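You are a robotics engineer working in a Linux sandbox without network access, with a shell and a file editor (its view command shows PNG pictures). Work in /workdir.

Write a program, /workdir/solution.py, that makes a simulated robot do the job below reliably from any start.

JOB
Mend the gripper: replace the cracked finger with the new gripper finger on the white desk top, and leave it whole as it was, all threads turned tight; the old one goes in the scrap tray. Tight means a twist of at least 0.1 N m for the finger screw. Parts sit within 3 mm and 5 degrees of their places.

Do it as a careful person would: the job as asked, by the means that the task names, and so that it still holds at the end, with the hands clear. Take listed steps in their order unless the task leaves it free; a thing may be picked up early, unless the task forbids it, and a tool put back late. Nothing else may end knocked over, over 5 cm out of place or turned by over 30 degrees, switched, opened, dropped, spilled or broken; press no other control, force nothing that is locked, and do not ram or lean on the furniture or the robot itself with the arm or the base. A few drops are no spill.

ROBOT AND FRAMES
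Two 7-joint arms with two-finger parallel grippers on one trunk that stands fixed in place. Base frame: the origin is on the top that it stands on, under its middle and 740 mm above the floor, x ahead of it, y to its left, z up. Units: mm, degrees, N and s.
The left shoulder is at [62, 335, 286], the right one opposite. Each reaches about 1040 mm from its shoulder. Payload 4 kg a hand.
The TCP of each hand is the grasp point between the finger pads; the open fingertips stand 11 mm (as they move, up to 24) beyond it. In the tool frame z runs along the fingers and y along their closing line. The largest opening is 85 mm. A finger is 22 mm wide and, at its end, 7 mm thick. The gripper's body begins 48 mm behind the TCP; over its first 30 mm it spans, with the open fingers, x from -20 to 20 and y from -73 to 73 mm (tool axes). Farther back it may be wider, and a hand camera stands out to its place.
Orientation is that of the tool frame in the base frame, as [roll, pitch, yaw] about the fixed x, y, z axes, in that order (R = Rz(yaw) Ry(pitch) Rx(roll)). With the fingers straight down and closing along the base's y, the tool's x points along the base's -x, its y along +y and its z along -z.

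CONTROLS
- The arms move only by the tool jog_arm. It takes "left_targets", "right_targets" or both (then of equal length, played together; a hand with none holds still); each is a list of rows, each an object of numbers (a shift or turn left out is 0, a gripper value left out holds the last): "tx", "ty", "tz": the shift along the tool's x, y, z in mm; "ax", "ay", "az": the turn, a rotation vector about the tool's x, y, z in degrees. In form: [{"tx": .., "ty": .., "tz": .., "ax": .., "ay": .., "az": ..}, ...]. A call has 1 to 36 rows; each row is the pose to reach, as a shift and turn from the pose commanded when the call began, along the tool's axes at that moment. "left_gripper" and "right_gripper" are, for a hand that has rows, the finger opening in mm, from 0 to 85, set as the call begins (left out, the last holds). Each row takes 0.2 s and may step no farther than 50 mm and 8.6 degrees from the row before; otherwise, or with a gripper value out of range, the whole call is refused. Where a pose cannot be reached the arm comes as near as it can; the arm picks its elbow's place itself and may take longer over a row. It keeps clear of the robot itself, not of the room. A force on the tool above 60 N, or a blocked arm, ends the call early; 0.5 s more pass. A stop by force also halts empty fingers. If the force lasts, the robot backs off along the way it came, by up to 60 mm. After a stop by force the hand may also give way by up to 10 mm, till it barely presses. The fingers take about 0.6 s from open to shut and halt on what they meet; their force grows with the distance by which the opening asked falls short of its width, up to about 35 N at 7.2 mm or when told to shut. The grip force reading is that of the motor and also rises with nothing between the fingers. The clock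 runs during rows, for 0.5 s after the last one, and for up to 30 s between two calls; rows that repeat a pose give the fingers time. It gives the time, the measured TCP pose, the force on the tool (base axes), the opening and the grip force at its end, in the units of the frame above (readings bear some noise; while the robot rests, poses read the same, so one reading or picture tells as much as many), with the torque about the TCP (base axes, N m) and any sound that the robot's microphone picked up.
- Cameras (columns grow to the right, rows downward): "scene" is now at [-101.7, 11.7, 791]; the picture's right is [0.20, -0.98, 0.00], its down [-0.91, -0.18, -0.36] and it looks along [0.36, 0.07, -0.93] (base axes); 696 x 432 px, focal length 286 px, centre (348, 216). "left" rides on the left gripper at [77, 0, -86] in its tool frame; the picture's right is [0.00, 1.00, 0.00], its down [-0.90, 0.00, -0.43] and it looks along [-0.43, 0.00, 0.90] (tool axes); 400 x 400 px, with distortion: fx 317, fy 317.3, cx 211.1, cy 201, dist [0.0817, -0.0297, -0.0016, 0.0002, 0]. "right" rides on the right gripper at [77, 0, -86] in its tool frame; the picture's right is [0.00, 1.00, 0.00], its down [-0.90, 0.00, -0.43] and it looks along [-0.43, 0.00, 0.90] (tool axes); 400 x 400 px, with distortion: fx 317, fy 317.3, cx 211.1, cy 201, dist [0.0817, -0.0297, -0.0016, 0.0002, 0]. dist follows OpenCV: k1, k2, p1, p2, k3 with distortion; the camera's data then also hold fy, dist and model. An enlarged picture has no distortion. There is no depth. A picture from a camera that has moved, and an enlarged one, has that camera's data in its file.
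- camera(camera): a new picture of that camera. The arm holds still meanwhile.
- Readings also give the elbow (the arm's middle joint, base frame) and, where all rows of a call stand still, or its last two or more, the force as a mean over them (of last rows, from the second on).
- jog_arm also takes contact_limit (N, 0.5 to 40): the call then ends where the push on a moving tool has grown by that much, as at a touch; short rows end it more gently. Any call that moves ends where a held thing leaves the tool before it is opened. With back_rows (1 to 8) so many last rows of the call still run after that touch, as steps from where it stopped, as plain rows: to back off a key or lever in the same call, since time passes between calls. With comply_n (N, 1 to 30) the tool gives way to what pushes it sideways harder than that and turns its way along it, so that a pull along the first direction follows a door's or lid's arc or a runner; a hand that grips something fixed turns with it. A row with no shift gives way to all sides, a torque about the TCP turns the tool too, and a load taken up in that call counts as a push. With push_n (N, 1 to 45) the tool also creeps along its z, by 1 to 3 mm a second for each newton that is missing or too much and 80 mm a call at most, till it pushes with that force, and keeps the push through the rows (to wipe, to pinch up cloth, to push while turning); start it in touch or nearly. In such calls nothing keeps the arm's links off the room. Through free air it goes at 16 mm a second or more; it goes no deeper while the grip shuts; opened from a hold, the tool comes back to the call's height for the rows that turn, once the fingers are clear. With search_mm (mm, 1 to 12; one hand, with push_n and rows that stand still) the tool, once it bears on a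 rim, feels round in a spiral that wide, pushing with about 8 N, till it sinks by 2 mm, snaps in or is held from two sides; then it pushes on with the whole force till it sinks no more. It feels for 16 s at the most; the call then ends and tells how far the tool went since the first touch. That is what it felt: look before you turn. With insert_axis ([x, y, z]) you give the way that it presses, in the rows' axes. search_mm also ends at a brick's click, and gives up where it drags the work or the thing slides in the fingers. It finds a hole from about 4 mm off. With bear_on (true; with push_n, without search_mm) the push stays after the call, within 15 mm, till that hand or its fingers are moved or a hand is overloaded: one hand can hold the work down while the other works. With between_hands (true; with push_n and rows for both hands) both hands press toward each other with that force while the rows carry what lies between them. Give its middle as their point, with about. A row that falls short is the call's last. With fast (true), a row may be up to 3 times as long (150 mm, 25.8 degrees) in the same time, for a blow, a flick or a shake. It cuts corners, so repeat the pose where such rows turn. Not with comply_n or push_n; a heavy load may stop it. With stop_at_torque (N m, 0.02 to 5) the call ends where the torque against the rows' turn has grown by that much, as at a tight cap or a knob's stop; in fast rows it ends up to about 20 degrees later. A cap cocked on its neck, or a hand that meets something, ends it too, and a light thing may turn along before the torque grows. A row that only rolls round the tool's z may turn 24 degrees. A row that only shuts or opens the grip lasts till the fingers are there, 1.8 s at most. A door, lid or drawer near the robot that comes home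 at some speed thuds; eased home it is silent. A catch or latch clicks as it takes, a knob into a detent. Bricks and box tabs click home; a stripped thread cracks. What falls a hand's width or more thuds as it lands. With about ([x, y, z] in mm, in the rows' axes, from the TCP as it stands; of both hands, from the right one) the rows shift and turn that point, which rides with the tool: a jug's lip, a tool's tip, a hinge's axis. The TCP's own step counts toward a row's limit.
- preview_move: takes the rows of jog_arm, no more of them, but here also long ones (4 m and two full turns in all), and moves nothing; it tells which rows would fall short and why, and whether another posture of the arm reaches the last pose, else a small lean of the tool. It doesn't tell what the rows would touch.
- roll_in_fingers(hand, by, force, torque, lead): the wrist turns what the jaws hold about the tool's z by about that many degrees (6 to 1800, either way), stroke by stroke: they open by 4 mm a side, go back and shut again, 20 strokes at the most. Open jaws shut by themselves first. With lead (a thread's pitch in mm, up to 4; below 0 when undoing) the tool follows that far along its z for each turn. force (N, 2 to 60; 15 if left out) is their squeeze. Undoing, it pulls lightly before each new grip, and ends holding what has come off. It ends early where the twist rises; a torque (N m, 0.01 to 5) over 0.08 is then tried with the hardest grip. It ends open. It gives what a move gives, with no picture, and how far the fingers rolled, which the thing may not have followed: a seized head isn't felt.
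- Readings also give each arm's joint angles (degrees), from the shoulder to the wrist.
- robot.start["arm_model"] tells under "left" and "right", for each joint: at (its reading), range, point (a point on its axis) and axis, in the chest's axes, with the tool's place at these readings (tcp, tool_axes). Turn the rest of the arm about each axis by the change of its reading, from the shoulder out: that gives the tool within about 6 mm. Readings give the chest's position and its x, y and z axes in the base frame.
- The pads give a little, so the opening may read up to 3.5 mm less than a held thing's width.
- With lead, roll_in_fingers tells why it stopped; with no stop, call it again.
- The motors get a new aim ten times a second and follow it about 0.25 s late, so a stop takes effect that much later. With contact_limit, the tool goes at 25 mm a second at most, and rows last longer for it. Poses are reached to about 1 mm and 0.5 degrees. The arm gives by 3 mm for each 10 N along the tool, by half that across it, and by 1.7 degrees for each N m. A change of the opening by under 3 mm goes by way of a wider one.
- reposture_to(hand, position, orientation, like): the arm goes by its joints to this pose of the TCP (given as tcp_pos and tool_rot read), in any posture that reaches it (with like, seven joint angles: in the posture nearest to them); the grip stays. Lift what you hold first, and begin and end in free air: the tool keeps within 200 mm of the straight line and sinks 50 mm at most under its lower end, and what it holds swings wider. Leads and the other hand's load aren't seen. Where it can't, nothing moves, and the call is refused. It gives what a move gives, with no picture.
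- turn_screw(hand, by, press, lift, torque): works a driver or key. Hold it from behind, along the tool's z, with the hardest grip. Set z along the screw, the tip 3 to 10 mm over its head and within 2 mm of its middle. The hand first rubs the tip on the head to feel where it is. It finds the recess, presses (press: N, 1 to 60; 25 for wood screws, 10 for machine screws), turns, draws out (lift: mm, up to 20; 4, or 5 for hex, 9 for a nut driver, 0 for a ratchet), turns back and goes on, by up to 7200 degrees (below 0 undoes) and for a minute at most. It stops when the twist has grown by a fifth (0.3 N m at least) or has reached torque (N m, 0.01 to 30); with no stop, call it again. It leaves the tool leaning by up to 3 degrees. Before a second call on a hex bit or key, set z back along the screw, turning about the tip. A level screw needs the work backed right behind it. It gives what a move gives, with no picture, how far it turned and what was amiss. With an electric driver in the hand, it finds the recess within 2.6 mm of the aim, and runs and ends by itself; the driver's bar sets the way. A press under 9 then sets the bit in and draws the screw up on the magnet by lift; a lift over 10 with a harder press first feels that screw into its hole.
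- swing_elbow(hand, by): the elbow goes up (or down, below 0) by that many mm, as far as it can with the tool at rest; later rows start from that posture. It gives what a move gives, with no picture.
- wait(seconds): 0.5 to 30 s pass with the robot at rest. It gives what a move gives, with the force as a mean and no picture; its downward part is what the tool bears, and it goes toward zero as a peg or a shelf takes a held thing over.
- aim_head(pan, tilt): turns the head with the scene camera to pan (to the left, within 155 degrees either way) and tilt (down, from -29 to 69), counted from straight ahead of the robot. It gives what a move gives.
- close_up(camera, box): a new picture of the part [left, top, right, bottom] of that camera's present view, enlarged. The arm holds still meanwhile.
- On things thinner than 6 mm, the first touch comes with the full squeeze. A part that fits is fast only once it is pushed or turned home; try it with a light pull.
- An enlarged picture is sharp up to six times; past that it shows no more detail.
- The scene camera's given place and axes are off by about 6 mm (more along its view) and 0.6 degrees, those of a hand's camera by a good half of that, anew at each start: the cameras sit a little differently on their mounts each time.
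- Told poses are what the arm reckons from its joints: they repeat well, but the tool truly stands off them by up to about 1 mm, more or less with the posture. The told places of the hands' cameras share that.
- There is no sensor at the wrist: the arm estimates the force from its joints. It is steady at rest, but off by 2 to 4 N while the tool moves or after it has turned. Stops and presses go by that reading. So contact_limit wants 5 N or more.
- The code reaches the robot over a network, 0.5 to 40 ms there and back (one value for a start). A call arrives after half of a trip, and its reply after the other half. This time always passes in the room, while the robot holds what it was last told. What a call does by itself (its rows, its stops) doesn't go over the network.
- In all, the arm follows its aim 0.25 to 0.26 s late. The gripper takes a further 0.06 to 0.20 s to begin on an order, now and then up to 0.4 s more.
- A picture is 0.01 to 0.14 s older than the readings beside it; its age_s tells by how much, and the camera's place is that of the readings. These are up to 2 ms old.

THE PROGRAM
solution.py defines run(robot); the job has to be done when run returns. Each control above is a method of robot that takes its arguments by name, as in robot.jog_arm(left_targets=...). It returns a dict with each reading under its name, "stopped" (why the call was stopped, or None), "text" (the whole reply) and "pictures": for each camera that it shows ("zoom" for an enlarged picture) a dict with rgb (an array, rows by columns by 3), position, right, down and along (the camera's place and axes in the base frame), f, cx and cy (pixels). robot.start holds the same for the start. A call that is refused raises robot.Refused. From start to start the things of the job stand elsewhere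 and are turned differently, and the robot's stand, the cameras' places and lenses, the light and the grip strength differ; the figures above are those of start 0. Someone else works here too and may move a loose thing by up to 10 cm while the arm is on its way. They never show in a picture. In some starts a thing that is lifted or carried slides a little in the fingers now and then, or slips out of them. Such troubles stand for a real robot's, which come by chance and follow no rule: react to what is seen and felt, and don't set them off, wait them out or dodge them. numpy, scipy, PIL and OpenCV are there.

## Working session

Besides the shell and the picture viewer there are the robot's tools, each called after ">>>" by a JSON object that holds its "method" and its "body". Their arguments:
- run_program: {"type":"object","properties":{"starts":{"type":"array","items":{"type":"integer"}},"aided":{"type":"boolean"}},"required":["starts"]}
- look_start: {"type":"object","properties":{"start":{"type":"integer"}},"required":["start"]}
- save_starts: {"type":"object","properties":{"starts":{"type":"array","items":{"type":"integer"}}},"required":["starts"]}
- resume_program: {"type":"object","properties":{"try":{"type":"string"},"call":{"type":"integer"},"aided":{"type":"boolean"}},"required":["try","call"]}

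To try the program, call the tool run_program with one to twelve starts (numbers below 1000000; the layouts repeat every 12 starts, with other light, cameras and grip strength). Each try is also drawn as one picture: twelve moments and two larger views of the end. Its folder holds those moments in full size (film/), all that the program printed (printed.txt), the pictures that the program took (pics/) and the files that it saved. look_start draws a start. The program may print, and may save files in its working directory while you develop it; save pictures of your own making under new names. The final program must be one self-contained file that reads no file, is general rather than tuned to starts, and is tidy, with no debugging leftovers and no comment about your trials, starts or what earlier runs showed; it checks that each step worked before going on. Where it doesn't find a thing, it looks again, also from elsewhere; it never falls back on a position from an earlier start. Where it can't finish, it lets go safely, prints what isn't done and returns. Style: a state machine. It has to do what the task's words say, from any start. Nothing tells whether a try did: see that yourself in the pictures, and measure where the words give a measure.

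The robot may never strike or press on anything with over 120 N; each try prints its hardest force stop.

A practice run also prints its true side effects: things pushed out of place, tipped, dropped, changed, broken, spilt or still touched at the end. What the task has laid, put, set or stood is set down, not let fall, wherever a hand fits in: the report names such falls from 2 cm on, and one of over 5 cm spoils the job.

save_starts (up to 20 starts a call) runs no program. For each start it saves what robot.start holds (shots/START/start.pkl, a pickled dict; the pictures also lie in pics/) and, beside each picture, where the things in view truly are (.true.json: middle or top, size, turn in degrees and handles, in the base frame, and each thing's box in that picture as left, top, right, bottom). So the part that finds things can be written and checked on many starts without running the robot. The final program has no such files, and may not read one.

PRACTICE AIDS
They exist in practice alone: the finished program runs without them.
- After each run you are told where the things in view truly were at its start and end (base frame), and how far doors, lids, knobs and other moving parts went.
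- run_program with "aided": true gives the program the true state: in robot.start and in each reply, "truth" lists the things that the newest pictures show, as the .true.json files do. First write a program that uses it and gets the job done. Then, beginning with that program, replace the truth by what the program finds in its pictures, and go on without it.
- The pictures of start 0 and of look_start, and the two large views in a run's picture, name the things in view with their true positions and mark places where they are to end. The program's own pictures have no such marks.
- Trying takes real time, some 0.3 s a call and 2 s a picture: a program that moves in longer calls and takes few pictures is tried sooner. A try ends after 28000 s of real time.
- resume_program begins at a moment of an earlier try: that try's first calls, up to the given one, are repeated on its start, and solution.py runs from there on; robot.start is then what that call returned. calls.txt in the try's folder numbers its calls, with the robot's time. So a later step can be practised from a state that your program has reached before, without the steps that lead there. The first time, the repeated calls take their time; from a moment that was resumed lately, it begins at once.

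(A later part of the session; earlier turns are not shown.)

```bash
cd /workdir; wc -l src/*.py; cat src/a_geometry.py src/b_motion.py
```

```text
  114 src/a_geometry.py
  398 src/b_motion.py
  341 src/c_vision.py
  204 src/d_bench.py
  310 src/e_driver.py
  474 src/f_job.py
 1841 total
import itertools
from collections import Counter, namedtuple

import cv2
import numpy as np
from scipy import ndimage
from scipy.optimize import least_squares, minimize
from scipy.sparse.csgraph import dijkstra
from scipy.spatial.transform import Rotation


class Trouble(Exception):
    """A step did not work; the state machine decides what follows."""


class Refusal(Trouble):
    """The robot refused a call, and nothing moved."""


class Slip(Trouble):
    """The held thing has left the fingers."""

    def __init__(self, thing):
        super().__init__(f"the {thing} has slipped out of the fingers")
        self.thing = thing


# ---------------------------------------------------------------- geometry
# Poses are 4x4 matrices in the base frame; lengths in mm, angles in degrees.

def frame(position=(0, 0, 0), rotation=None):
    pose = np.eye(4)
    pose[:3, 3] = position
    if rotation is not None:
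        pose[:3, :3] = rotation
    return pose


def shift(x=0.0, y=0.0, z=0.0):
    return frame((x, y, z))


def turn(x=0.0, y=0.0, z=0.0):
    return frame(rotation=Rotation.from_rotvec([x, y, z], degrees=True).as_matrix())


def level(position, yaw):
    """An upright frame whose x axis points to the azimuth yaw."""
    return frame(position) @ turn(z=yaw)


def downward(position, azimuth):
    """A tool pose with the fingers straight down and the camera toward azimuth."""
    return level(position, azimuth) @ turn(x=180)


def raised(pose, by):
    return shift(z=by) @ pose


def inverse(pose):
    return np.linalg.inv(pose)


def apply(pose, points):
    return np.asarray(points, float) @ pose[:3, :3].T + pose[:3, 3]


def difference(start, end):
    """Shift and rotation vector from start to end, in the axes of start."""
    step = inverse(start) @ end
    return step[:3, 3], Rotation.from_matrix(step[:3, :3]).as_rotvec(degrees=True)


def between(start, end, share):
    offset, spin = difference(start, end)
    return start @ frame(offset * share) @ turn(*spin * share)


def norm(vector):
    return np.linalg.norm(vector, axis=-1)


def unit(vector):
    return vector / np.maximum(norm(vector), 1e-9)[..., None]


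def heading(vector):
    return float(np.degrees(np.arctan2(vector[1], vector[0])))


def wrap(angle):
    return (angle + 180) % 360 - 180


def distance(first, second):
    """How far two poses stand apart, a degree counting as a millimetre."""
    offset, spin = difference(first, second)
    return norm(offset) + norm(spin)


def balls_along(start, end, count, radius):
    """Rows of (x, y, z, radius) that stand for a rod."""
    return np.c_[np.linspace(start, end, count), np.full(count, radius)]


def moved_balls(pose, balls):
    return np.c_[apply(pose, balls[:, :3]), balls[:, 3]]


def gap_to_boxes(points, boxes):
    """How far each point stands from the nearest of the (pose, half sizes)."""
    return np.min([norm(np.maximum(np.abs(apply(inverse(pose), points)) - half, 0)) for pose, half in boxes], axis=0)


# ---------------------------------------------------------------- the arms and the room

UPPER_ARM, FOREARM, WRIST_TO_TCP = 421.0, 314.4, 310.0
JOINT_SIGNS = {"left": (-1, 1, 1, 1, 1, 1, 1), "right": (1, 1, -1, 1, -1, 1, -1)}
SWIVELS = np.radians([0, -10, 10, -22, 22, -36, 36, -52, 52])
FINGERTIP = 24.0            # how far the nearly shut fingertips stand beyond the TCP
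LOW_ROOM = 275.0            # below this height, unknown things may stand around the work
SHOULDER_ROOM = 405.0       # the robot itself takes up this much to each side
SIDE_ROOM = 620.0           # a work place leaves about this much room to each side of the work
BUSY = 8.0                  # the cost of freeing a hand, in the measure of the postures' costs
NOTHING = np.zeros((0, 4))
HAND_BALLS = np.vstack([
    balls_along((0, 0, -310), (0, 0, -190), 4, 46), balls_along((0, 0, -160), (0, 0, -100), 3, 41),
    balls_along((56, -24, -142), (56, 24, -142), 2, 28), [[88, 0, -93, 23], [-34, 0, -98, 25]],
    balls_along((0, -18, -60), (0, 18, -60), 2, 22), balls_along((0, -56, -76), (0, 56, -76), 2, 15)])
BODY = 8 + len(HAND_BALLS)  # so many balls stand for an arm and its hand; those of fingers and load follow
MAST_BALLS = balls_along((0, 0, 113), (-150, 0, 790), 24, 22)
MAST_BOXES = [(level((0, 0, 25), 0), (48, 48, 25)), (level((0, 0, 72), 0), (34, 34, 23)),
              (level((-6, 0, 105), 0), (84, 26, 10))]


def spin_matrices(axis, angles):
    cos, sin = np.cos(angles), np.sin(angles)
    first, second = (0, 1) if axis == 2 else (2, 0)
    matrices = np.zeros(angles.shape + (3, 3))
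    matrices[..., axis, axis] = 1
    matrices[..., first, first] = matrices[..., second, second] = cos
    matrices[..., second, first], matrices[..., first, second] = sin, -sin
    return matrices


def zyz_branches(matrices):
    """Both sets of z-y-z angles of each rotation, stacked on the last axis but one."""
    middle = np.arccos(np.clip(matrices[..., 2, 2], -1, 1))
    first = np.arctan2(matrices[..., 1, 2], matrices[..., 0, 2])
    last = np.arctan2(matrices[..., 2, 1], -matrices[..., 2, 0])
    return np.stack([np.stack([first, middle, last], -1),
                     np.stack([first + np.pi, -middle, last + np.pi], -1)], -2)


class Arm:
    """Shoulder-elbow-wrist model of an arm, close enough to choose postures and paths."""

    def __init__(self, name, start):
        model = start["arm_model"][name]
        self.shoulder = np.array(start["chest position"]) + (*model["point"][0][:2], 0)
        self.limits = np.array(model["range"], float)
        self.signs = np.array(JOINT_SIGNS[name])
        self.column = balls_along((*self.shoulder[:2], 20), self.shoulder, 8, 52)
        self.upright = balls_along(self.shoulder, self.shoulder + (0, 0, UPPER_ARM), 10, 52)    # when parked

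    def postures(self, poses):
        """Joint angles [pose, option, 7] for each elbow place and branch of the shoulder; NaN out of reach."""
        rotations = poses[:, None, :3, :3]
        line = poses[:, None, :3, 3] - WRIST_TO_TCP * rotations[..., 2] - self.shoulder
        length, along = norm(line)[..., None], unit(line)
        ahead = (UPPER_ARM ** 2 - FOREARM ** 2 + length ** 2) / (2 * length)
        radius = np.sqrt(np.maximum(UPPER_ARM ** 2 - ahead ** 2, 1.0))
        up = unit((0, 0, 1) - along * along[..., 2:])
        aside = np.cos(SWIVELS)[:, None] * up + np.sin(SWIVELS)[:, None] * np.cross(along, up)
        elbow = ahead * along + radius * aside
        upper, fore = unit(elbow), unit(line - elbow)
        hinge = unit(np.cross(upper, fore))
        at_elbow = np.stack([np.cross(hinge, upper), hinge, upper], -1)
        bend = np.arccos(np.clip((upper * fore).sum(-1), -1, 1))
        at_wrist = at_elbow @ spin_matrices(1, bend)
        joints = np.empty(bend.shape + (2, 7))
        joints[..., :3] = zyz_branches(at_elbow)
        joints[..., 3] = bend[..., None]
        joints[..., 4:] = zyz_branches(at_wrist.swapaxes(-1, -2) @ (rotations * (-1, -1, 1)))[..., :1, :]
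        joints = wrap(np.degrees(joints) * self.signs).reshape(len(poses), -1, 7)
        joints[np.abs(ahead[:, 0, 0]) >= UPPER_ARM] = np.nan
        return joints

    def skeleton(self, joints):
        """Elbow, wrist, TCP and tool axes at these joint angles."""
        angles = np.radians(joints * self.signs)
        chain = list(itertools.accumulate(
            (spin_matrices(2 - i % 2, angles[..., i]) for i in range(7)), np.matmul))
        elbow = self.shoulder + UPPER_ARM * chain[2][..., 2]
        wrist = elbow + FOREARM * chain[4][..., 2]
        return elbow, wrist, wrist + WRIST_TO_TCP * chain[6][..., 2], chain[6] * (-1, -1, 1)

    def balls(self, joints, tool_balls):
        """Centres [..., n, 3] and radii of the balls that stand for the moving arm and its tool."""
        elbow, wrist, tcp, axes = self.skeleton(joints)
        links = [self.shoulder + (elbow - self.shoulder) * s for s in (0.45, 0.65, 0.85, 1)]
        links += [elbow + (wrist - elbow) * s for s in (0.2, 0.4, 0.6, 0.8)]
        tool = tcp[..., None, :] + tool_balls[:, :3] @ axes.swapaxes(-1, -2)
        return np.concatenate([np.stack(links, -2), tool], -2), np.r_[[50] * 8, tool_balls[:, 3]]

    def strain(self, joints):
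        """A cost that grows toward the ends of the joints' ranges and toward a straight elbow or wrist."""
        share = (joints - self.limits.mean(1)) / (np.diff(self.limits)[:, 0] / 2)
        within = ((joints > self.limits[:, 0] + 4) & (joints < self.limits[:, 1] - 4)).all(-1)
        straight = (np.maximum(35 - joints[..., [3, 5]], 0) / 12) ** 2
        return np.where(within, 3 * (share ** 10).sum(-1) + (0.5 * share[..., [2, 4]] ** 2 + straight).sum(-1), np.inf)


class Room:
    """What the arms must keep off: the desk, the mast, the known things and all unknown ground."""

    def __init__(self):
        self.things = {}        # name -> list of (pose, half sizes)
        self.middle = None      # of the work

    @property
    def sides(self):
        """Beyond these, a wall may stand."""
        right, left = (0, 0) if self.middle is None else (self.middle[1] - SIDE_ROOM, self.middle[1] + SIDE_ROOM)
        return min(right, -SHOULDER_ROOM), max(left, SHOULDER_ROOM)

    def free_ground(self):
        """Half planes (normals, offsets) of the outline of the desk area that the work takes up."""
        corners = [apply(pose, np.array(half) * (sx, sy, 0))[:2] for boxes in self.things.values()
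                   for pose, half in boxes for sx in (-1, 1) for sy in (-1, 1)]
        angles = np.radians(np.arange(0, 360, 15))
        normals = np.c_[np.cos(angles), np.sin(angles)]
        return normals, (np.array(corners) @ normals.T).max(0) if corners else np.full(len(normals), -1e4)

    def boxes(self, but=()):
        return MAST_BOXES + [box for name, boxes in self.things.items() if name not in but for box in boxes]

    def clearance(self, centres, radii, balls, near=()):
        """The least gap between each set of balls and the room; fingers and load may touch the near things."""
        normals, offsets = self.free_ground()
        height = centres[..., 2]
        outside = (centres[..., :2] @ normals.T - offsets).max(-1)
        gap = np.maximum(height - LOW_ROOM, 0.9 * (95 + 0.45 * height - outside))
        gap[..., :BODY] = np.minimum(gap, height)[..., :BODY]
        gap = np.minimum(gap, np.minimum(centres[..., 1] - self.sides[0], self.sides[1] - centres[..., 1]))
        gap = np.minimum(gap, gap_to_boxes(centres, self.boxes(but=near)))
        if near:
            gap[..., :BODY] = np.minimum(gap[..., :BODY], gap_to_boxes(centres[..., :BODY, :], self.boxes()))
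        squares = (centres ** 2).sum(-1)[..., None] - 2 * centres @ balls[:, :3].T + (balls[:, :3] ** 2).sum(-1)
        gap = np.minimum(gap, (np.sqrt(np.maximum(squares, 0)) - balls[:, 3]).min(-1))
        return (gap - radii).min(-1)


class Link:
    """The robot's controls, with the newest readings."""

    def __init__(self, robot):
        self.robot = robot
        self.readings = dict(robot.start)

    def call(self, control, **arguments):
        try:
            reply = getattr(self.robot, control)(**arguments)
        except self.robot.Refused as refusal:
            raise Refusal(f"{control} was refused: {refusal}") from None
        self.readings.update(reply)
        return reply


class Hand:
    """One arm with its gripper: straight moves, touches and checked travel."""

    def __init__(self, name, link, room):
        self.name, self.link, self.room = name, link, room
        self.arm = Arm(name, link.robot.start)
        side = np.sign(self.arm.shoulder[1])
        self.parkings = [level((*self.arm.shoulder[:2], 430), side * outward) @ downward((reach, 0, 0), 0)
                         for outward, reach in ((-7, 320), (0, 240), (30, 260), (30, 190), (60, 250), (60, 190), (90, 240))]
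        self.home = self.parkings[0]
        self.other = None
        self.held, self.load = None, NOTHING        # the held thing's name, and its balls in the tool frame
        self.aim = self.pose                        # the pose last commanded

    def reading(self, what):
        return np.array(self.link.readings[f"{self.name}_{what}"], float)

    @property
    def pose(self):
        axes = Rotation.from_euler("xyz", self.reading("tool_rot"), degrees=True).as_matrix()
        return frame(self.reading("tcp_pos"), axes)

    @property
    def opening(self):
        return float(self.reading("opening"))

    @property
    def joints(self):
        return self.reading("joint angles")

    @property
    def busy(self):
        """What it costs to free this hand for other work."""
        return BUSY if self.held else 0.0

    # planning

    def tool_balls(self, opening=None, load=None):
        half = (self.opening if opening is None else opening) / 2
        finger = [(x, half + 3, z, 5.5) for x in (-6, 6) for z in (16, 0)]
        finger += [(0, half + 18, -26, 14), (0, half / 2 + 37, -52, 14)]
        fingers = [(x, side * y, z, radius) for side in (-1, 1) for x, y, z, radius in finger]
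        return np.vstack([HAND_BALLS, fingers, self.load if load is None else load])

    def body(self, joints=None, opening=None, load=None):
        """The balls of the arm and its tool in one or more postures."""
        centres, radii = self.arm.balls(self.joints if joints is None else joints, self.tool_balls(opening, load))
        return np.c_[centres.reshape(-1, 3), np.resize(radii, centres.size // 3)]

    def clearance(self, joints, tool_balls, others, near=()):
        """Gap to the room and to the other arm's balls; to the own column for all but the upper arm."""
        centres, radii = self.arm.balls(joints, tool_balls)
        balls = np.vstack([MAST_BALLS, self.other.arm.column, others])
        own = norm(centres[..., 8:, None, :] - self.arm.column[:, :3]) - self.arm.column[:, 3]
        return np.minimum(self.room.clearance(centres, radii, balls, near), (own.min(-1) - radii[8:]).min(-1))

    def elbow_room(self, joints):
        """The gap between the arm's two long links and all else."""
        centres, radii = self.arm.balls(joints, HAND_BALLS)
        return self.room.clearance(centres[:8], radii[:8], np.vstack([MAST_BALLS, self.other.arm.column, self.other.body()]))

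    def plan(self, poses, opening=None, load=None, near=(), others=None):
        """Cost and joint angles of the best posture for all these poses, with the other arm parked."""
        joints = self.arm.postures(np.array(poses))
        cost = self.arm.strain(joints).max(0) + np.repeat(SWIVELS ** 2 * 2, 2)
        cost[(np.abs(np.diff(joints, axis=0)) > 150).any((0, 2))] = np.inf
        usable = np.isfinite(cost)
        if usable.any():
            others = self.other.arm.upright if others is None else others
            gap = self.clearance(joints[:, usable], self.tool_balls(opening, load), others, near).min(0)
            cost[usable] += np.where(gap > 2, (np.maximum(30 - gap, 0) / 14) ** 2, np.inf)
        best = int(np.argmin(cost))
        return cost[best], joints[:, best]

    # straight moves

    def check(self, stopped):
        if self.held and (self.opening < 3 or "left the tool" in (stopped or "")):
            thing, self.held, self.load = self.held, None, NOTHING
            raise Slip(thing)

    def play(self, poses, grip=None, **options):
        """Passes through the poses, a row each; returns why it stopped, or None."""
        for first in range(0, len(poses), 36):
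            part = poses[first:first + 36]
            rows = [dict(zip(("tx", "ty", "tz", "ax", "ay", "az"), map(float, np.r_[difference(self.aim, pose)])))
                    for pose in part]
            if grip is not None:
                options[f"{self.name}_gripper"] = float(grip)
            reply = self.link.call("jog_arm", **{f"{self.name}_targets": rows}, **options)
            short = "out of reach" in reply["text"]
            self.aim = self.pose if reply["stopped"] or short else part[-1]
            self.check(reply["stopped"])
            if short:
                raise Trouble(f"the {self.name} hand fell short of its aim")
            if reply["stopped"]:
                return reply["stopped"]
        return None

    def line(self, target, step=45.0):
        offset, spin = difference(self.aim, target)
        count = max(1, int(np.ceil(max(norm(offset) / step, norm(spin) / 8.3))))
        return [between(self.aim, target, (i + 1) / count) for i in range(count)]

    def move(self, target, grip=None, step=45.0, **options):
        """A straight move through free air."""
        stopped = self.play(self.line(target, step), grip, **options)
        if stopped:
            raise Trouble(f"the {self.name} hand was stopped: {stopped}")

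    def touch(self, target, force, step=3.0):
        """Moves slowly toward the target; tells whether something was met on the way."""
        return self.play(self.line(target, step), contact_limit=force) is not None

    def press(self, target, limit=14.0):
        """Leans toward a target just inside a surface; returns by how much the hand stays short of it."""
        way = unit(target[:3, 3] - self.aim[:3, 3])
        self.touch(target, limit)
        return float((target[:3, 3] - self.pose[:3, 3]) @ way)

    def feel(self, target):
        """Moves slowly toward the target until the hand bears on something; tells whether it does."""
        ahead = frame(2.5 * unit(target[:3, 3] - self.aim[:3, 3]))
        while self.touch(target, 6, 2.0):
            if self.press(ahead @ self.pose) > 1.4:
                return True
            if (target[:3, 3] - self.aim[:3, 3]) @ ahead[:3, 3] <= 0:
                break
        return False

    def take(self, thing, widths, load):
        """Shuts the fingers on a thing whose width lies in the given range."""
        self.play([self.aim], 0)
        if not widths[0] < self.opening < widths[1]:
            found = self.opening
            self.release(min(widths[1] + 14, 85))
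            raise Trouble(f"the {self.name} hand shut to {found:.0f} mm and has not got the {thing}")
        self.held, self.load = thing, load

    def release(self, opening):
        self.held, self.load = None, NOTHING
        self.play([self.aim], opening)

    def back_off(self):
        """Gets clear of whatever the hand has been working at."""
        self.aim = self.pose
        if not self.held and self.opening < 3:
            self.release(20)
        target = raised(self.aim, 50) if self.held else self.aim @ shift(z=-80)
        hemmed_in = self.clearance(self.joints, self.tool_balls(), self.other.body()) < 15
        if hemmed_in and np.nanmin(self.arm.strain(self.arm.postures(target[None]))) < 10:
            self.move(target, step=20)

    # travel by the joints

    def reposture(self, target, joints):
        """One leg by the joints; tells whether the robot agreed to it."""
        angles = Rotation.from_matrix(target[:3, :3]).as_euler("xyz", degrees=True)
        try:
            reply = self.link.call("reposture_to", hand=self.name, position=target[:3, 3].tolist(),
                                   orientation=angles.tolist(), like=joints.tolist())
        except Refusal:
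            return False
        self.aim = self.pose if reply["stopped"] else target
        self.check(reply["stopped"])
        if reply["stopped"]:
            raise Trouble(f"the {self.name} hand was stopped: {reply['stopped']}")
        return True

    def leg_cost(self, start, end, others):
        """The cost of going straight by the joints between two postures; infinite if unsafe."""
        path = np.linspace(start, end, 21)
        tcp = self.arm.skeleton(path)[2]
        if norm(tcp - np.linspace(tcp[0], tcp[-1], 21)).max() > 170 or tcp[:, 2].min() < tcp[[0, -1], 2].min() - 35:
            return np.inf
        gaps = self.clearance(path, self.tool_balls(), others)
        wanted = np.minimum(np.minimum(gaps[0] - 3 + 0.15 * norm(tcp - tcp[0]),
                                       gaps[-1] - 3 + 0.15 * norm(tcp - tcp[-1])), 35)
        lack = np.maximum(wanted - gaps, 0).max()
        return np.inf if lack > 20 else 25 + np.abs(end - start).max() + lack ** 2

    def waypoints(self, start, goal, others):
        """Clear poses above the way between two postures, each with a posture to match."""
        wishes = [(self.home, start), (self.home, goal)]
        for share in (0, 0.5, 1):
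            like = start + share * (goal - start)
            pose = frame(*self.arm.skeleton(like)[2:])
            inward = (*unit(self.home[:2, 3] - pose[:2, 3]), 0)
            wishes += [(frame(np.multiply(inward, across) + (0, 0, up)) @ pose, like)
                       for across, up in ((0, 80), (0, 170), (90, 120), (150, 260))]
        for pose, like in wishes:
            options = self.arm.postures(pose[None])[0]
            cost = self.arm.strain(options) + np.nan_to_num(norm(options - like)) / 30
            best = options[np.argmin(cost)]
            if np.isfinite(cost.min()) and self.clearance(best, self.tool_balls(), others) > 25:
                yield pose, best

    def travel(self, target, joints):
        """Goes by the joints to a pose in free air, by way of higher poses where need be."""
        others = self.other.body()
        stops = [(self.pose, self.joints), (target, joints)] + list(self.waypoints(self.joints, joints, others))
        costs = np.zeros((len(stops), len(stops)))
        for i, k in itertools.combinations(range(len(stops)), 2):
            costs[i, k] = costs[k, i] = self.leg_cost(stops[i][1], stops[k][1], others)
        here = 0
        while here != 1:
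            following = dijkstra(costs, indices=1, return_predecessors=True)[1][here]
            if following < 0:
                raise Trouble(f"no clear way for the {self.name} arm")
            if self.reposture(*stops[following]):
                here = following
            else:
                costs[here, following] = costs[following, here] = np.inf

    def gap_to(self, balls, joints=None):
        own = self.body(joints)
        return (norm(own[:, None, :3] - balls[:, :3]) - own[:, None, 3] - balls[:, 3]).min()

    def park(self, away_from):
        """Goes to the parking place that keeps best out of the way of these balls.

        A hand that holds something stays over the desk, abreast of the work, and moves no more than it must."""
        def cost(option):
            pose, (effort, (joints,)) = option
            if not np.isfinite(effort):
                return np.inf
            if self.held:
                effort += ((pose[0, 3] - self.room.middle[0]) / 90) ** 2 + 5 * (distance(self.pose, pose) > 10)
            return effort + (max(150 - self.gap_to(away_from, joints), 0) / 35) ** 2 + norm(joints - self.joints) / 200

        poses = [raised(pose, 40 if self.held else 0) for pose in self.parkings]
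        best = min(((pose, self.plan([pose], others=NOTHING)) for pose in poses), key=cost)
        if not np.isfinite(cost(best)):
            raise Trouble(f"no place to park the {self.name} arm")
        pose, (_, (joints,)) = best
        if distance(self.pose, pose) > 10:
            self.travel(pose, joints)

    def go(self, target, postures):
        """Travels to the first of the planned postures, once the other arm is out of the way of them all."""
        self.other.park(self.body(np.vstack([postures, np.linspace(self.joints, postures[0], 4)[1:]])))
        self.travel(target, postures[0])
```

```bash
cd /workdir; cat src/c_vision.py
```

```text
# ---------------------------------------------------------------- pictures

def camera_pose(picture):
    axes = np.column_stack([picture[name] for name in ("right", "down", "along")])
    return frame(picture["position"], Rotation.from_matrix(axes).as_matrix())


class View:
    """An enlarged picture with its pinhole camera and its white-balanced colours."""

    def __init__(self, picture, correction, white):
        self.told = camera_pose(picture)
        self.pose = self.told @ correction
        self.focal, self.centre = picture["f"], np.array([picture["cx"], picture["cy"]]) - 0.5
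        self.rgb = (cv2.GaussianBlur(picture["rgb"].astype(np.float32), (0, 0), 1.0) + 4) / white
        red, green, blue = np.moveaxis(np.log(self.rgb), -1, 0)
        self.redness, self.yellowness = red - green, green - blue
        grey = (np.abs(self.redness) < 0.12) & (np.abs(self.yellowness) < 0.15)
        self.rgb /= np.percentile(self.rgb[grey, 1] if grey.mean() > 0.1 else self.rgb.max(-1), 75)
        self.light = self.rgb.max(-1)

    def mask(self, colour):
        (least_red, most_red), (least_yellow, most_yellow) = COLOURS[colour]
        return ((self.redness > least_red) & (self.redness < most_red) & (self.light > 0.2)
                & (self.yellowness > least_yellow) & (self.yellowness < most_yellow))

    def pixels(self, points):
        local = (np.asarray(points) - self.pose[:3, 3]) @ self.pose[:3, :3]
        return self.centre + self.focal * local[..., :2] / np.maximum(local[..., 2:], 1.0)

    def ray(self, pixel):
        return self.pose[:3, :3] @ np.r_[(np.asarray(pixel) - self.centre) / self.focal, 1]

    def ground(self, pixel, height):
        """The point at this height that shows at the pixel."""
        ray = self.ray(pixel)
        return self.pose[:3, 3] + ray * (height - self.pose[2, 3]) / min(ray[2], -0.05)

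    def pixel_size(self, point):
        return abs((point - self.pose[:3, 3]) @ self.pose[:3, 2]) / self.focal

    def sample(self, image, points):
        """The image's values where these points show."""
        columns, rows = np.moveaxis(self.pixels(points), -1, 0)
        return ndimage.map_coordinates(image.astype(np.float32), (rows, columns), order=1, mode="nearest")

    def blobs(self, colour, height, least, most, span=0.0):
        """(pixels, middle) of each whole patch of this colour whose area in mm2 lies in the range.

        Two patches within span of each other with something dark between them also count as one."""
        mask = cv2.morphologyEx(self.mask(colour).astype(np.uint8), cv2.MORPH_OPEN, np.ones((3, 3)))
        if colour == "tan":
            mask = cv2.morphologyEx(mask, cv2.MORPH_CLOSE, np.ones((5, 5)))
        labels = ndimage.label(ndimage.binary_fill_holes(mask))[0]

        def within(patches, smallest):
            blobs = [(pixels, self.ground(pixels.mean(0), height)) for pixels in patches]
            return [(pixels, middle) for pixels, middle in blobs if smallest < len(pixels) * self.pixel_size(middle) ** 2 < most]

        labels[np.isin(labels, np.r_[labels[[0, -1]].ravel(), labels[:, [0, -1]].ravel()])] = 0
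        pieces = within([np.c_[where[::-1]] for where in ndimage.value_indices(labels, ignore_value=0).values()], least / 6)
        pairs = [np.vstack([one, other]) for (one, here), (other, there) in itertools.combinations(pieces, 2)
                 if norm(here - there) < span and self.sample(self.light, np.linspace(here, there, 20)).min() < 0.38]
        return within([pixels for pixels, _ in pieces] + pairs, least)


class Eye:
    """A camera, with the correction of its told place once that is known."""

    def __init__(self, name, link, carrier=np.eye(4)):
        picture = link.robot.start["pictures"][name]
        self.name, self.link = name, link
        self.size = np.array(picture["rgb"].shape[1::-1])
        self.focal, self.centre = picture["f"], np.array([picture["cx"], picture["cy"]])
        self.mount = inverse(carrier) @ camera_pose(picture)
        self.correction = np.eye(4)
        self.whites = []            # the colour of the desk in each wide view so far

    def view(self, picture):
        return View(picture, self.correction, np.median(self.whites, axis=0))

    def picture(self, low, high):
        box = [int(round(value)) for value in (*low, *high)]
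        return self.link.call("close_up", camera=self.name, box=box)["pictures"]["zoom"]

    def wide(self):
        picture = self.picture((0, 0), self.size)
        rgb = picture["rgb"].reshape(-1, 3).astype(np.float32) + 4
        bright = rgb[rgb[:, 1] >= np.percentile(rgb[:, 1], 70)]
        self.whites.append(np.median(bright / bright[:, 1:2], axis=0))
        return self.view(picture)

    def close(self, carrier, point, half):
        """A view of what lies within so many mm of the point."""
        local = apply(inverse(carrier @ self.mount @ self.correction), point)
        radius = np.clip(self.focal * half / max(local[2], 1), self.size.min() / 12, self.size.min() / 2)
        middle = np.clip(self.centre + self.focal * local[:2] / max(local[2], 1), radius, self.size - radius)
        return self.view(self.picture(middle - radius, middle + radius))

    def panorama(self, corners):
        """One sharp view, pieced together from four, of the ground that these corners span."""
        pixels = np.clip(self.wide().pixels(corners), 0, self.size)
        tile = self.size * min((np.ptp(pixels, axis=0) / self.size).max(), 1) / 2
        middle = np.clip((pixels.min(0) + pixels.max(0)) / 2, tile, self.size - tile)
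        tiles = [self.picture(np.maximum(low - 2, 0), np.minimum(low + tile + 2, self.size))
                 for low in middle - tile * np.array([(0, 0), (0, 1), (1, 0), (1, 1)])]
        centre = np.max([(tile["cx"], tile["cy"]) for tile in tiles], 0)
        canvas = np.zeros((*self.size[::-1] * 2, 3), np.uint8)
        for tile in tiles:
            scale = tiles[0]["f"] / tile["f"]
            placing = np.c_[np.eye(2) * scale, centre - scale * np.array([tile["cx"], tile["cy"]])]
            cv2.warpAffine(tile["rgb"], placing, canvas.shape[1::-1], canvas, cv2.INTER_NEAREST, cv2.BORDER_TRANSPARENT)
        return self.view(dict(tiles[0], rgb=canvas, cx=centre[0], cy=centre[1]))


# ---------------------------------------------------------------- the things and how they are found
# A finger's frame lies under the middle of its foot; x points away from its upright.

def prism(profile, width):
    return np.array([(x, y, z) for x, z in profile for y in (-width / 2, width / 2)], float)


def resting(solids, rotation):
    """The frame of solids that lie so turned on a level, with their middle above the origin."""
    corners = apply(rotation, np.vstack(solids))
    return shift(*-corners[:, :2].mean(0), -corners[:, 2].min()) @ rotation


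COLOURS = {"orange": ((0.38, 1.2), (0.28, 2.0)), "tan": ((0.14, 0.42), (0.11, 0.6)),
           "red": ((0.5, 2.5), (-0.3, 0.3)), "green": ((-1.5, -0.18), (0.15, 1.2)),
           "pale": ((-0.1, 0.1), (-0.13, 0.13))}
FINGER = [prism([(-32, 0), (32, 0), (32, 8), (-32, 8)], 24),
          prism([(-29, 8), (-15, 8), (-23, 70), (-29, 70)], 24)]
PAD = prism([(-31.6, 39), (-29, 39), (-29, 70), (-31.6, 70)], 23)      # black, on the upright's front
FINGER_RESTS = [resting(FINGER, rotation) for rotation in
                (turn(), turn(x=90), turn(x=-90), turn(y=-90), turn(y=131.5))]
FOOT = 8.0                      # thickness of a finger's foot
HOLES = np.array([(20, 0, FOOT), (-2, 0, FOOT)], float)     # the outer and the inner one
POCKET_FLOOR = 74.0
OTHER_FINGER = shift(x=-98) @ turn(z=180)
TRAY = [prism([(-68, 0), (68, 0), (70, 28), (-70, 28)], 109)]
TRAY_FLOOR = 4.0
HOLE_WIDTH, HEAD_WIDTH = 7.4, 10.5
HEAD_RIM = 3.0                  # height of the visible rim of a screw's head over its underside
SHANK = 13.0                    # length of a screw under its head
DRIVER_DIP = 3.0                # a lying screwdriver points so far down
DRIVER_LENGTH, NECK = 204.0, 90.0       # from the screwdriver's rear end to its tip and to its green neck


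def match(view, blob, solids, rests, height, pad=None):
    """(overlap, pose) of the placement of the solids on a level that best explains the blob."""
    pixels, middle = blob
    size = np.ptp(pixels, axis=0) + 1
    scale, margin = min(1.0, 70 / size.max()), int(size.max() * 0.4) + 4
    corner = pixels.min(0) - margin
    seen = np.zeros(size[::-1] + 2 * margin, np.float32)
    seen[tuple((pixels - corner).T[::-1])] = 1
    seen = cv2.GaussianBlur(cv2.resize(seen, None, fx=scale, fy=scale, interpolation=cv2.INTER_AREA), (0, 0), 1.0)

    def drawn(pose):
        canvas = np.zeros(seen.shape, np.uint8)
        parts = [(corners, 255) for corners in solids]
        if pad is not None and (view.pose[:3, 3] - pose[:3, 3]) @ pose[:3, 0] < pad[:, 0].min():
            parts.append((pad, 0))
        for corners, shade in parts:
            outline = (view.pixels(apply(pose, corners)) - corner + 0.5) * scale - 0.5
            cv2.fillConvexPoly(canvas, cv2.convexHull(np.int32(outline * 16)), shade, cv2.LINE_AA, 4)
        return cv2.GaussianBlur(canvas.astype(np.float32) / 255, (0, 0), 1.0)

    def misfit(place, rest):
        shape = drawn(level((*place[:2], height), place[2]) @ rest)
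        return 1 - 2 * (shape * seen).sum() / ((shape ** 2).sum() + (seen ** 2).sum())

    def centred(yaw, rest):
        moments = cv2.moments(drawn(level((*middle[:2], height), yaw) @ rest))
        pixel = np.array([moments["m10"], moments["m01"]]) / max(moments["m00"], 1e-6)
        shown = view.ground((pixel + 0.5) / scale - 0.5 + corner, middle[2])
        return np.r_[2 * middle[:2] - shown[:2], yaw]

    found = []
    for rest in rests:
        guesses = sorted((centred(yaw, rest) for yaw in range(0, 360, 15)), key=lambda place: misfit(place, rest))
        for place in guesses[:3 if rest is rests[0] else 2]:
            fit = minimize(misfit, place, (rest,), "Nelder-Mead", options={
                "initial_simplex": place + np.vstack([np.zeros(3), np.diag([2, 2, 6])]), "xatol": 0.15, "fatol": 1e-4})
            doubt = 0 if rest is rests[0] else 0.025
            found.append((1 - fit.fun - doubt, level((*fit.x[:2], height), fit.x[2]) @ rest))
    return max(found, key=lambda each: each[0])


def find_fingers(view, colour, height=0.0, rests=FINGER_RESTS):
    return [match(view, blob, FINGER, rests, height, PAD) for blob in view.blobs(colour, height + 18, 500, 4500, 75)]


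def find_loose_fingers(view, colour, seat):
    """Fingers on the seat, in the tray or on the desk, but not the gripper's other one."""
    def off_the_gripper(pose):
        middles = [apply(mounted, (-10, 0, 18)) for mounted in (seat, seat @ OTHER_FINGER)]
        return norm(view.ground(view.pixels(apply(pose, (-10, 0, 18))), middles[0][2]) - middles).min() > 40

    def amid_red(pose):
        middle = apply(pose, (-10, 0, 18))
        around = [apply(level((*middle[:2], 0), yaw), (reach, 0, 0)) for yaw in range(0, 360, 15) for reach in (22, 32)]
        red, bare = view.sample(view.mask("red"), around).mean(), view.sample(view.mask("pale"), around).mean()
        return red > max(bare, 0.15)

    found = [each for each in find_fingers(view, colour, POCKET_FLOOR, FINGER_RESTS[:1]) if distance(each[1], seat) < 30]
    for height in (0.0, TRAY_FLOOR):
        found += [(score, pose) for score, pose in find_fingers(view, colour, height)
                  if off_the_gripper(pose) and amid_red(pose) == (height == TRAY_FLOOR)]
    return found


def find_trays(view):
    return [match(view, blob, TRAY, [turn()], 0.0) for blob in view.blobs("red", 15, 9000, 24000)]


def find_mounts(view):
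    """Poses of a mounted tan finger that faces an orange one."""
    tan = view.mask("tan")
    found = []
    for overlap, intact in find_fingers(view, "orange", POCKET_FLOOR, FINGER_RESTS[:1]):
        cracked = intact @ OTHER_FINGER
        foot = [(x, y, FOOT) for x in (-10, 6, 9, 12, 28) for y in (-8, -4, 4, 8)]
        found.append((overlap * min(1.0, 0.5 + view.sample(tan, apply(cracked, foot)).mean()), cracked))
    return found


def find_drivers(view):
    """Frames at the rear end of a screwdriver, x toward its tip: a green neck between a dark grip and a shaft."""
    green = view.mask("green")
    handle = green | (view.light < 0.45)
    yaws = np.arange(0, 360, 1.5)
    axes = np.array([(turn(z=yaw) @ turn(y=DRIVER_DIP))[:3, 0] for yaw in yaws])
    found = []
    for _, collar in view.blobs("green", 14, 200, 2000):
        sight = unit(view.pose[:3, 3] - collar)
        sideways = unit(np.cross(axes, sight))

        def mean(image, along, across, which=slice(None)):
            """Means along the axis, for each yaw and each distance from the axis."""
            points = (collar + np.subtract(along, NECK)[:, None, None, None] * axes[which][:, None]
                      + np.array(across)[:, None] * sideways[which][:, None])
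            return view.sample(image, points).mean(0)

        behind = np.arange(14, 62, 4)
        fit = mean(handle, behind, np.arange(-15, 16, 2)).mean(1) - mean(handle, behind, (-21, -19, -17, 17, 19, 21)).mean(1)
        best = [np.argmax(fit)]
        yaw = yaws[best][0] + np.average(wrap(yaws - yaws[best]), weights=np.maximum(fit - 0.9 * fit[best], 0) + 1e-12)
        grip = mean(handle & ~green, np.arange(36, 60, 3), (-5, 0, 5), best).mean()
        cap = min(1.0, mean(green, np.arange(-16, 20, 2), (-8, -4, 4, 8), best).mean() / 0.08)
        cuts = np.array([mean(view.light, [along], np.arange(-10, 10.1, 0.5), best)[0] for along in range(122, 200, 2)])
        streaks = np.abs(cuts - ndimage.median_filter(cuts, (1, 27), mode="nearest"))[:, 10:-10].max(1)
        shaft = min(1.0, (streaks > 0.06).mean() / 0.5)
        lean = axes[best][0] @ sight / sight[2]
        pose = level((*collar[:2], 13), yaw) @ turn(y=DRIVER_DIP) @ shift(x=-NECK + 9 * min(lean, 0))
        if sight[2] > 0.35:
            found.append((grip * (0.8 + 0.2 * cap) * (0.7 + 0.3 * shaft), pose))
    return found


def find_bare(view):
    """Points of the desk with nothing but even, pale ground around them."""
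    cell = 4
    grid = np.stack(np.meshgrid(np.arange(-100, 700, cell), np.arange(-500, 500, cell), [0], indexing="ij"), -1)[:, :, 0]
    light, redness, yellowness = (view.sample(image, grid) for image in (view.light, view.redness, view.yellowness))
    edges = ndimage.morphological_gradient(np.log(light), size=3)
    pixels = view.pixels(grid)
    bare = ((light > 0.5) & (edges < 0.13) & (np.abs(redness) < 0.1) & (np.abs(yellowness) < 0.13)
            & (pixels > 0).all(-1) & (pixels < view.light.shape[::-1]).all(-1))
    room = cell * ndimage.distance_transform_edt(np.pad(bare, 1))[1:-1, 1:-1]
    return grid[::6, ::6][room[::6, ::6] > 48]


def find_circles(view, pose, middles, diameter, leeway):
    """Screw heads or holes on a finger's foot, looked for about these points of the finger's frame.

    Returns their places in the base frame and how clear each is, from 0 to about 1."""
    cell, radius = 0.15, diameter / 2
    span = np.arange(-leeway - radius - 3, leeway + radius + 3.01, cell)
    grid = np.stack([*np.meshgrid(span, span, indexing="ij"), np.zeros((len(span),) * 2)], -1)
    excess = view.rgb[..., 0] - view.rgb[..., 2]
    tops = np.array([view.sample(excess, apply(pose, middle + grid)) for middle in middles])
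    tops /= max(np.percentile(tops, 90), 0.1)
    near = np.arange(-int((radius + 2) / cell), int((radius + 2) / cell) + 1) * cell
    outward = np.hypot(*np.meshgrid(near, near)) - radius
    ring = outward * np.exp(-(outward / 0.7) ** 2) / np.maximum(outward + radius, 1)
    edges = np.array([cv2.filter2D(top, -1, ring / ring[ring > 0].sum()) for top in tops])
    together = ndimage.maximum_filter(edges, (1, 13, 13)).min(0) * (np.abs(grid).max(-1) <= leeway)
    common = grid[np.unravel_index(together.argmax(), together.shape)]
    places, strengths = [], []
    for middle, edge in zip(middles, edges):
        edge = edge * (norm(grid - common) < 2.8)
        weights = np.maximum(edge - 0.93 * edge.max(), 0) + 1e-12
        places.append(middle + np.average(grid.reshape(-1, 3), 0, weights.ravel()))
        strengths.append(edge.max())
    return apply(pose, places), np.array(strengths)


def find_bit(views, size):
    """The pixel where the held screwdriver's black tip ends, from views of it over changing ground.

    size is the width of a pixel at the tip."""
    light = np.max([view.light for view in views], axis=0)
    dark = np.maximum(1 - light / np.median(light), 0)

    def box(width, height, right=0.0, down=0.0):
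        mean = ndimage.uniform_filter(dark, (int(height / size), int(width / size)))
        return ndimage.shift(mean, (-down / size, -right / size), order=0, cval=1)

    fit = box(6, 2) - np.max([box(9, 2, down=-5), box(2, 4, right=-5), box(2, 4, right=5)], axis=0)
    row, column = np.unravel_index(fit.argmax(), fit.shape)
    if fit[row, column] < 0.25:
        return None
    corner = np.array([column - int(4.5 / size), row - int(5 / size)])
    black = dark[corner[1]:row + int(1 / size), corner[0]:column + int(4.5 / size)] > 0.55 * box(6, 2)[row, column]
    columns = np.nonzero(black.sum(0) > 2)[0]
    middle = (columns[0] + columns[-1]) / 2
    if not 5.3 < np.ptp(columns) * size < 7.2:
        return None
    return corner + (middle, black.argmax(0)[columns[np.abs(columns - middle) * size < 2.7]].mean() - 0.5)


def adjust(sightings, guess):
    """The camera's correction and the seat's pose that explain several views of the seat's two screws."""
    def unpack(values):
        return frame(values[:3]) @ turn(*values[3:6]), level((*values[6:8], POCKET_FLOOR), values[8])

    def residuals(values):
        correction, seat = unpack(values)
        heads = apply(seat, HOLES + (0, 0, HEAD_RIM))
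        errors = []
        for view, pixels in sightings:
            view.pose = view.told @ correction
            errors.append((view.pixels(heads) - pixels).ravel() * view.pixel_size(heads[0]))
        return np.r_[np.concatenate(errors) / 0.12, values[:6] / (2, 2, 5, 0.35, 0.35, 0.35)]

    fit = least_squares(residuals, np.r_[np.zeros(6), guess[:2, 3], heading(guess[:3, 0])])
    residuals(fit.x)
    return (*unpack(fit.x), 0.12 * np.abs(fit.fun[:-6]).max())
```

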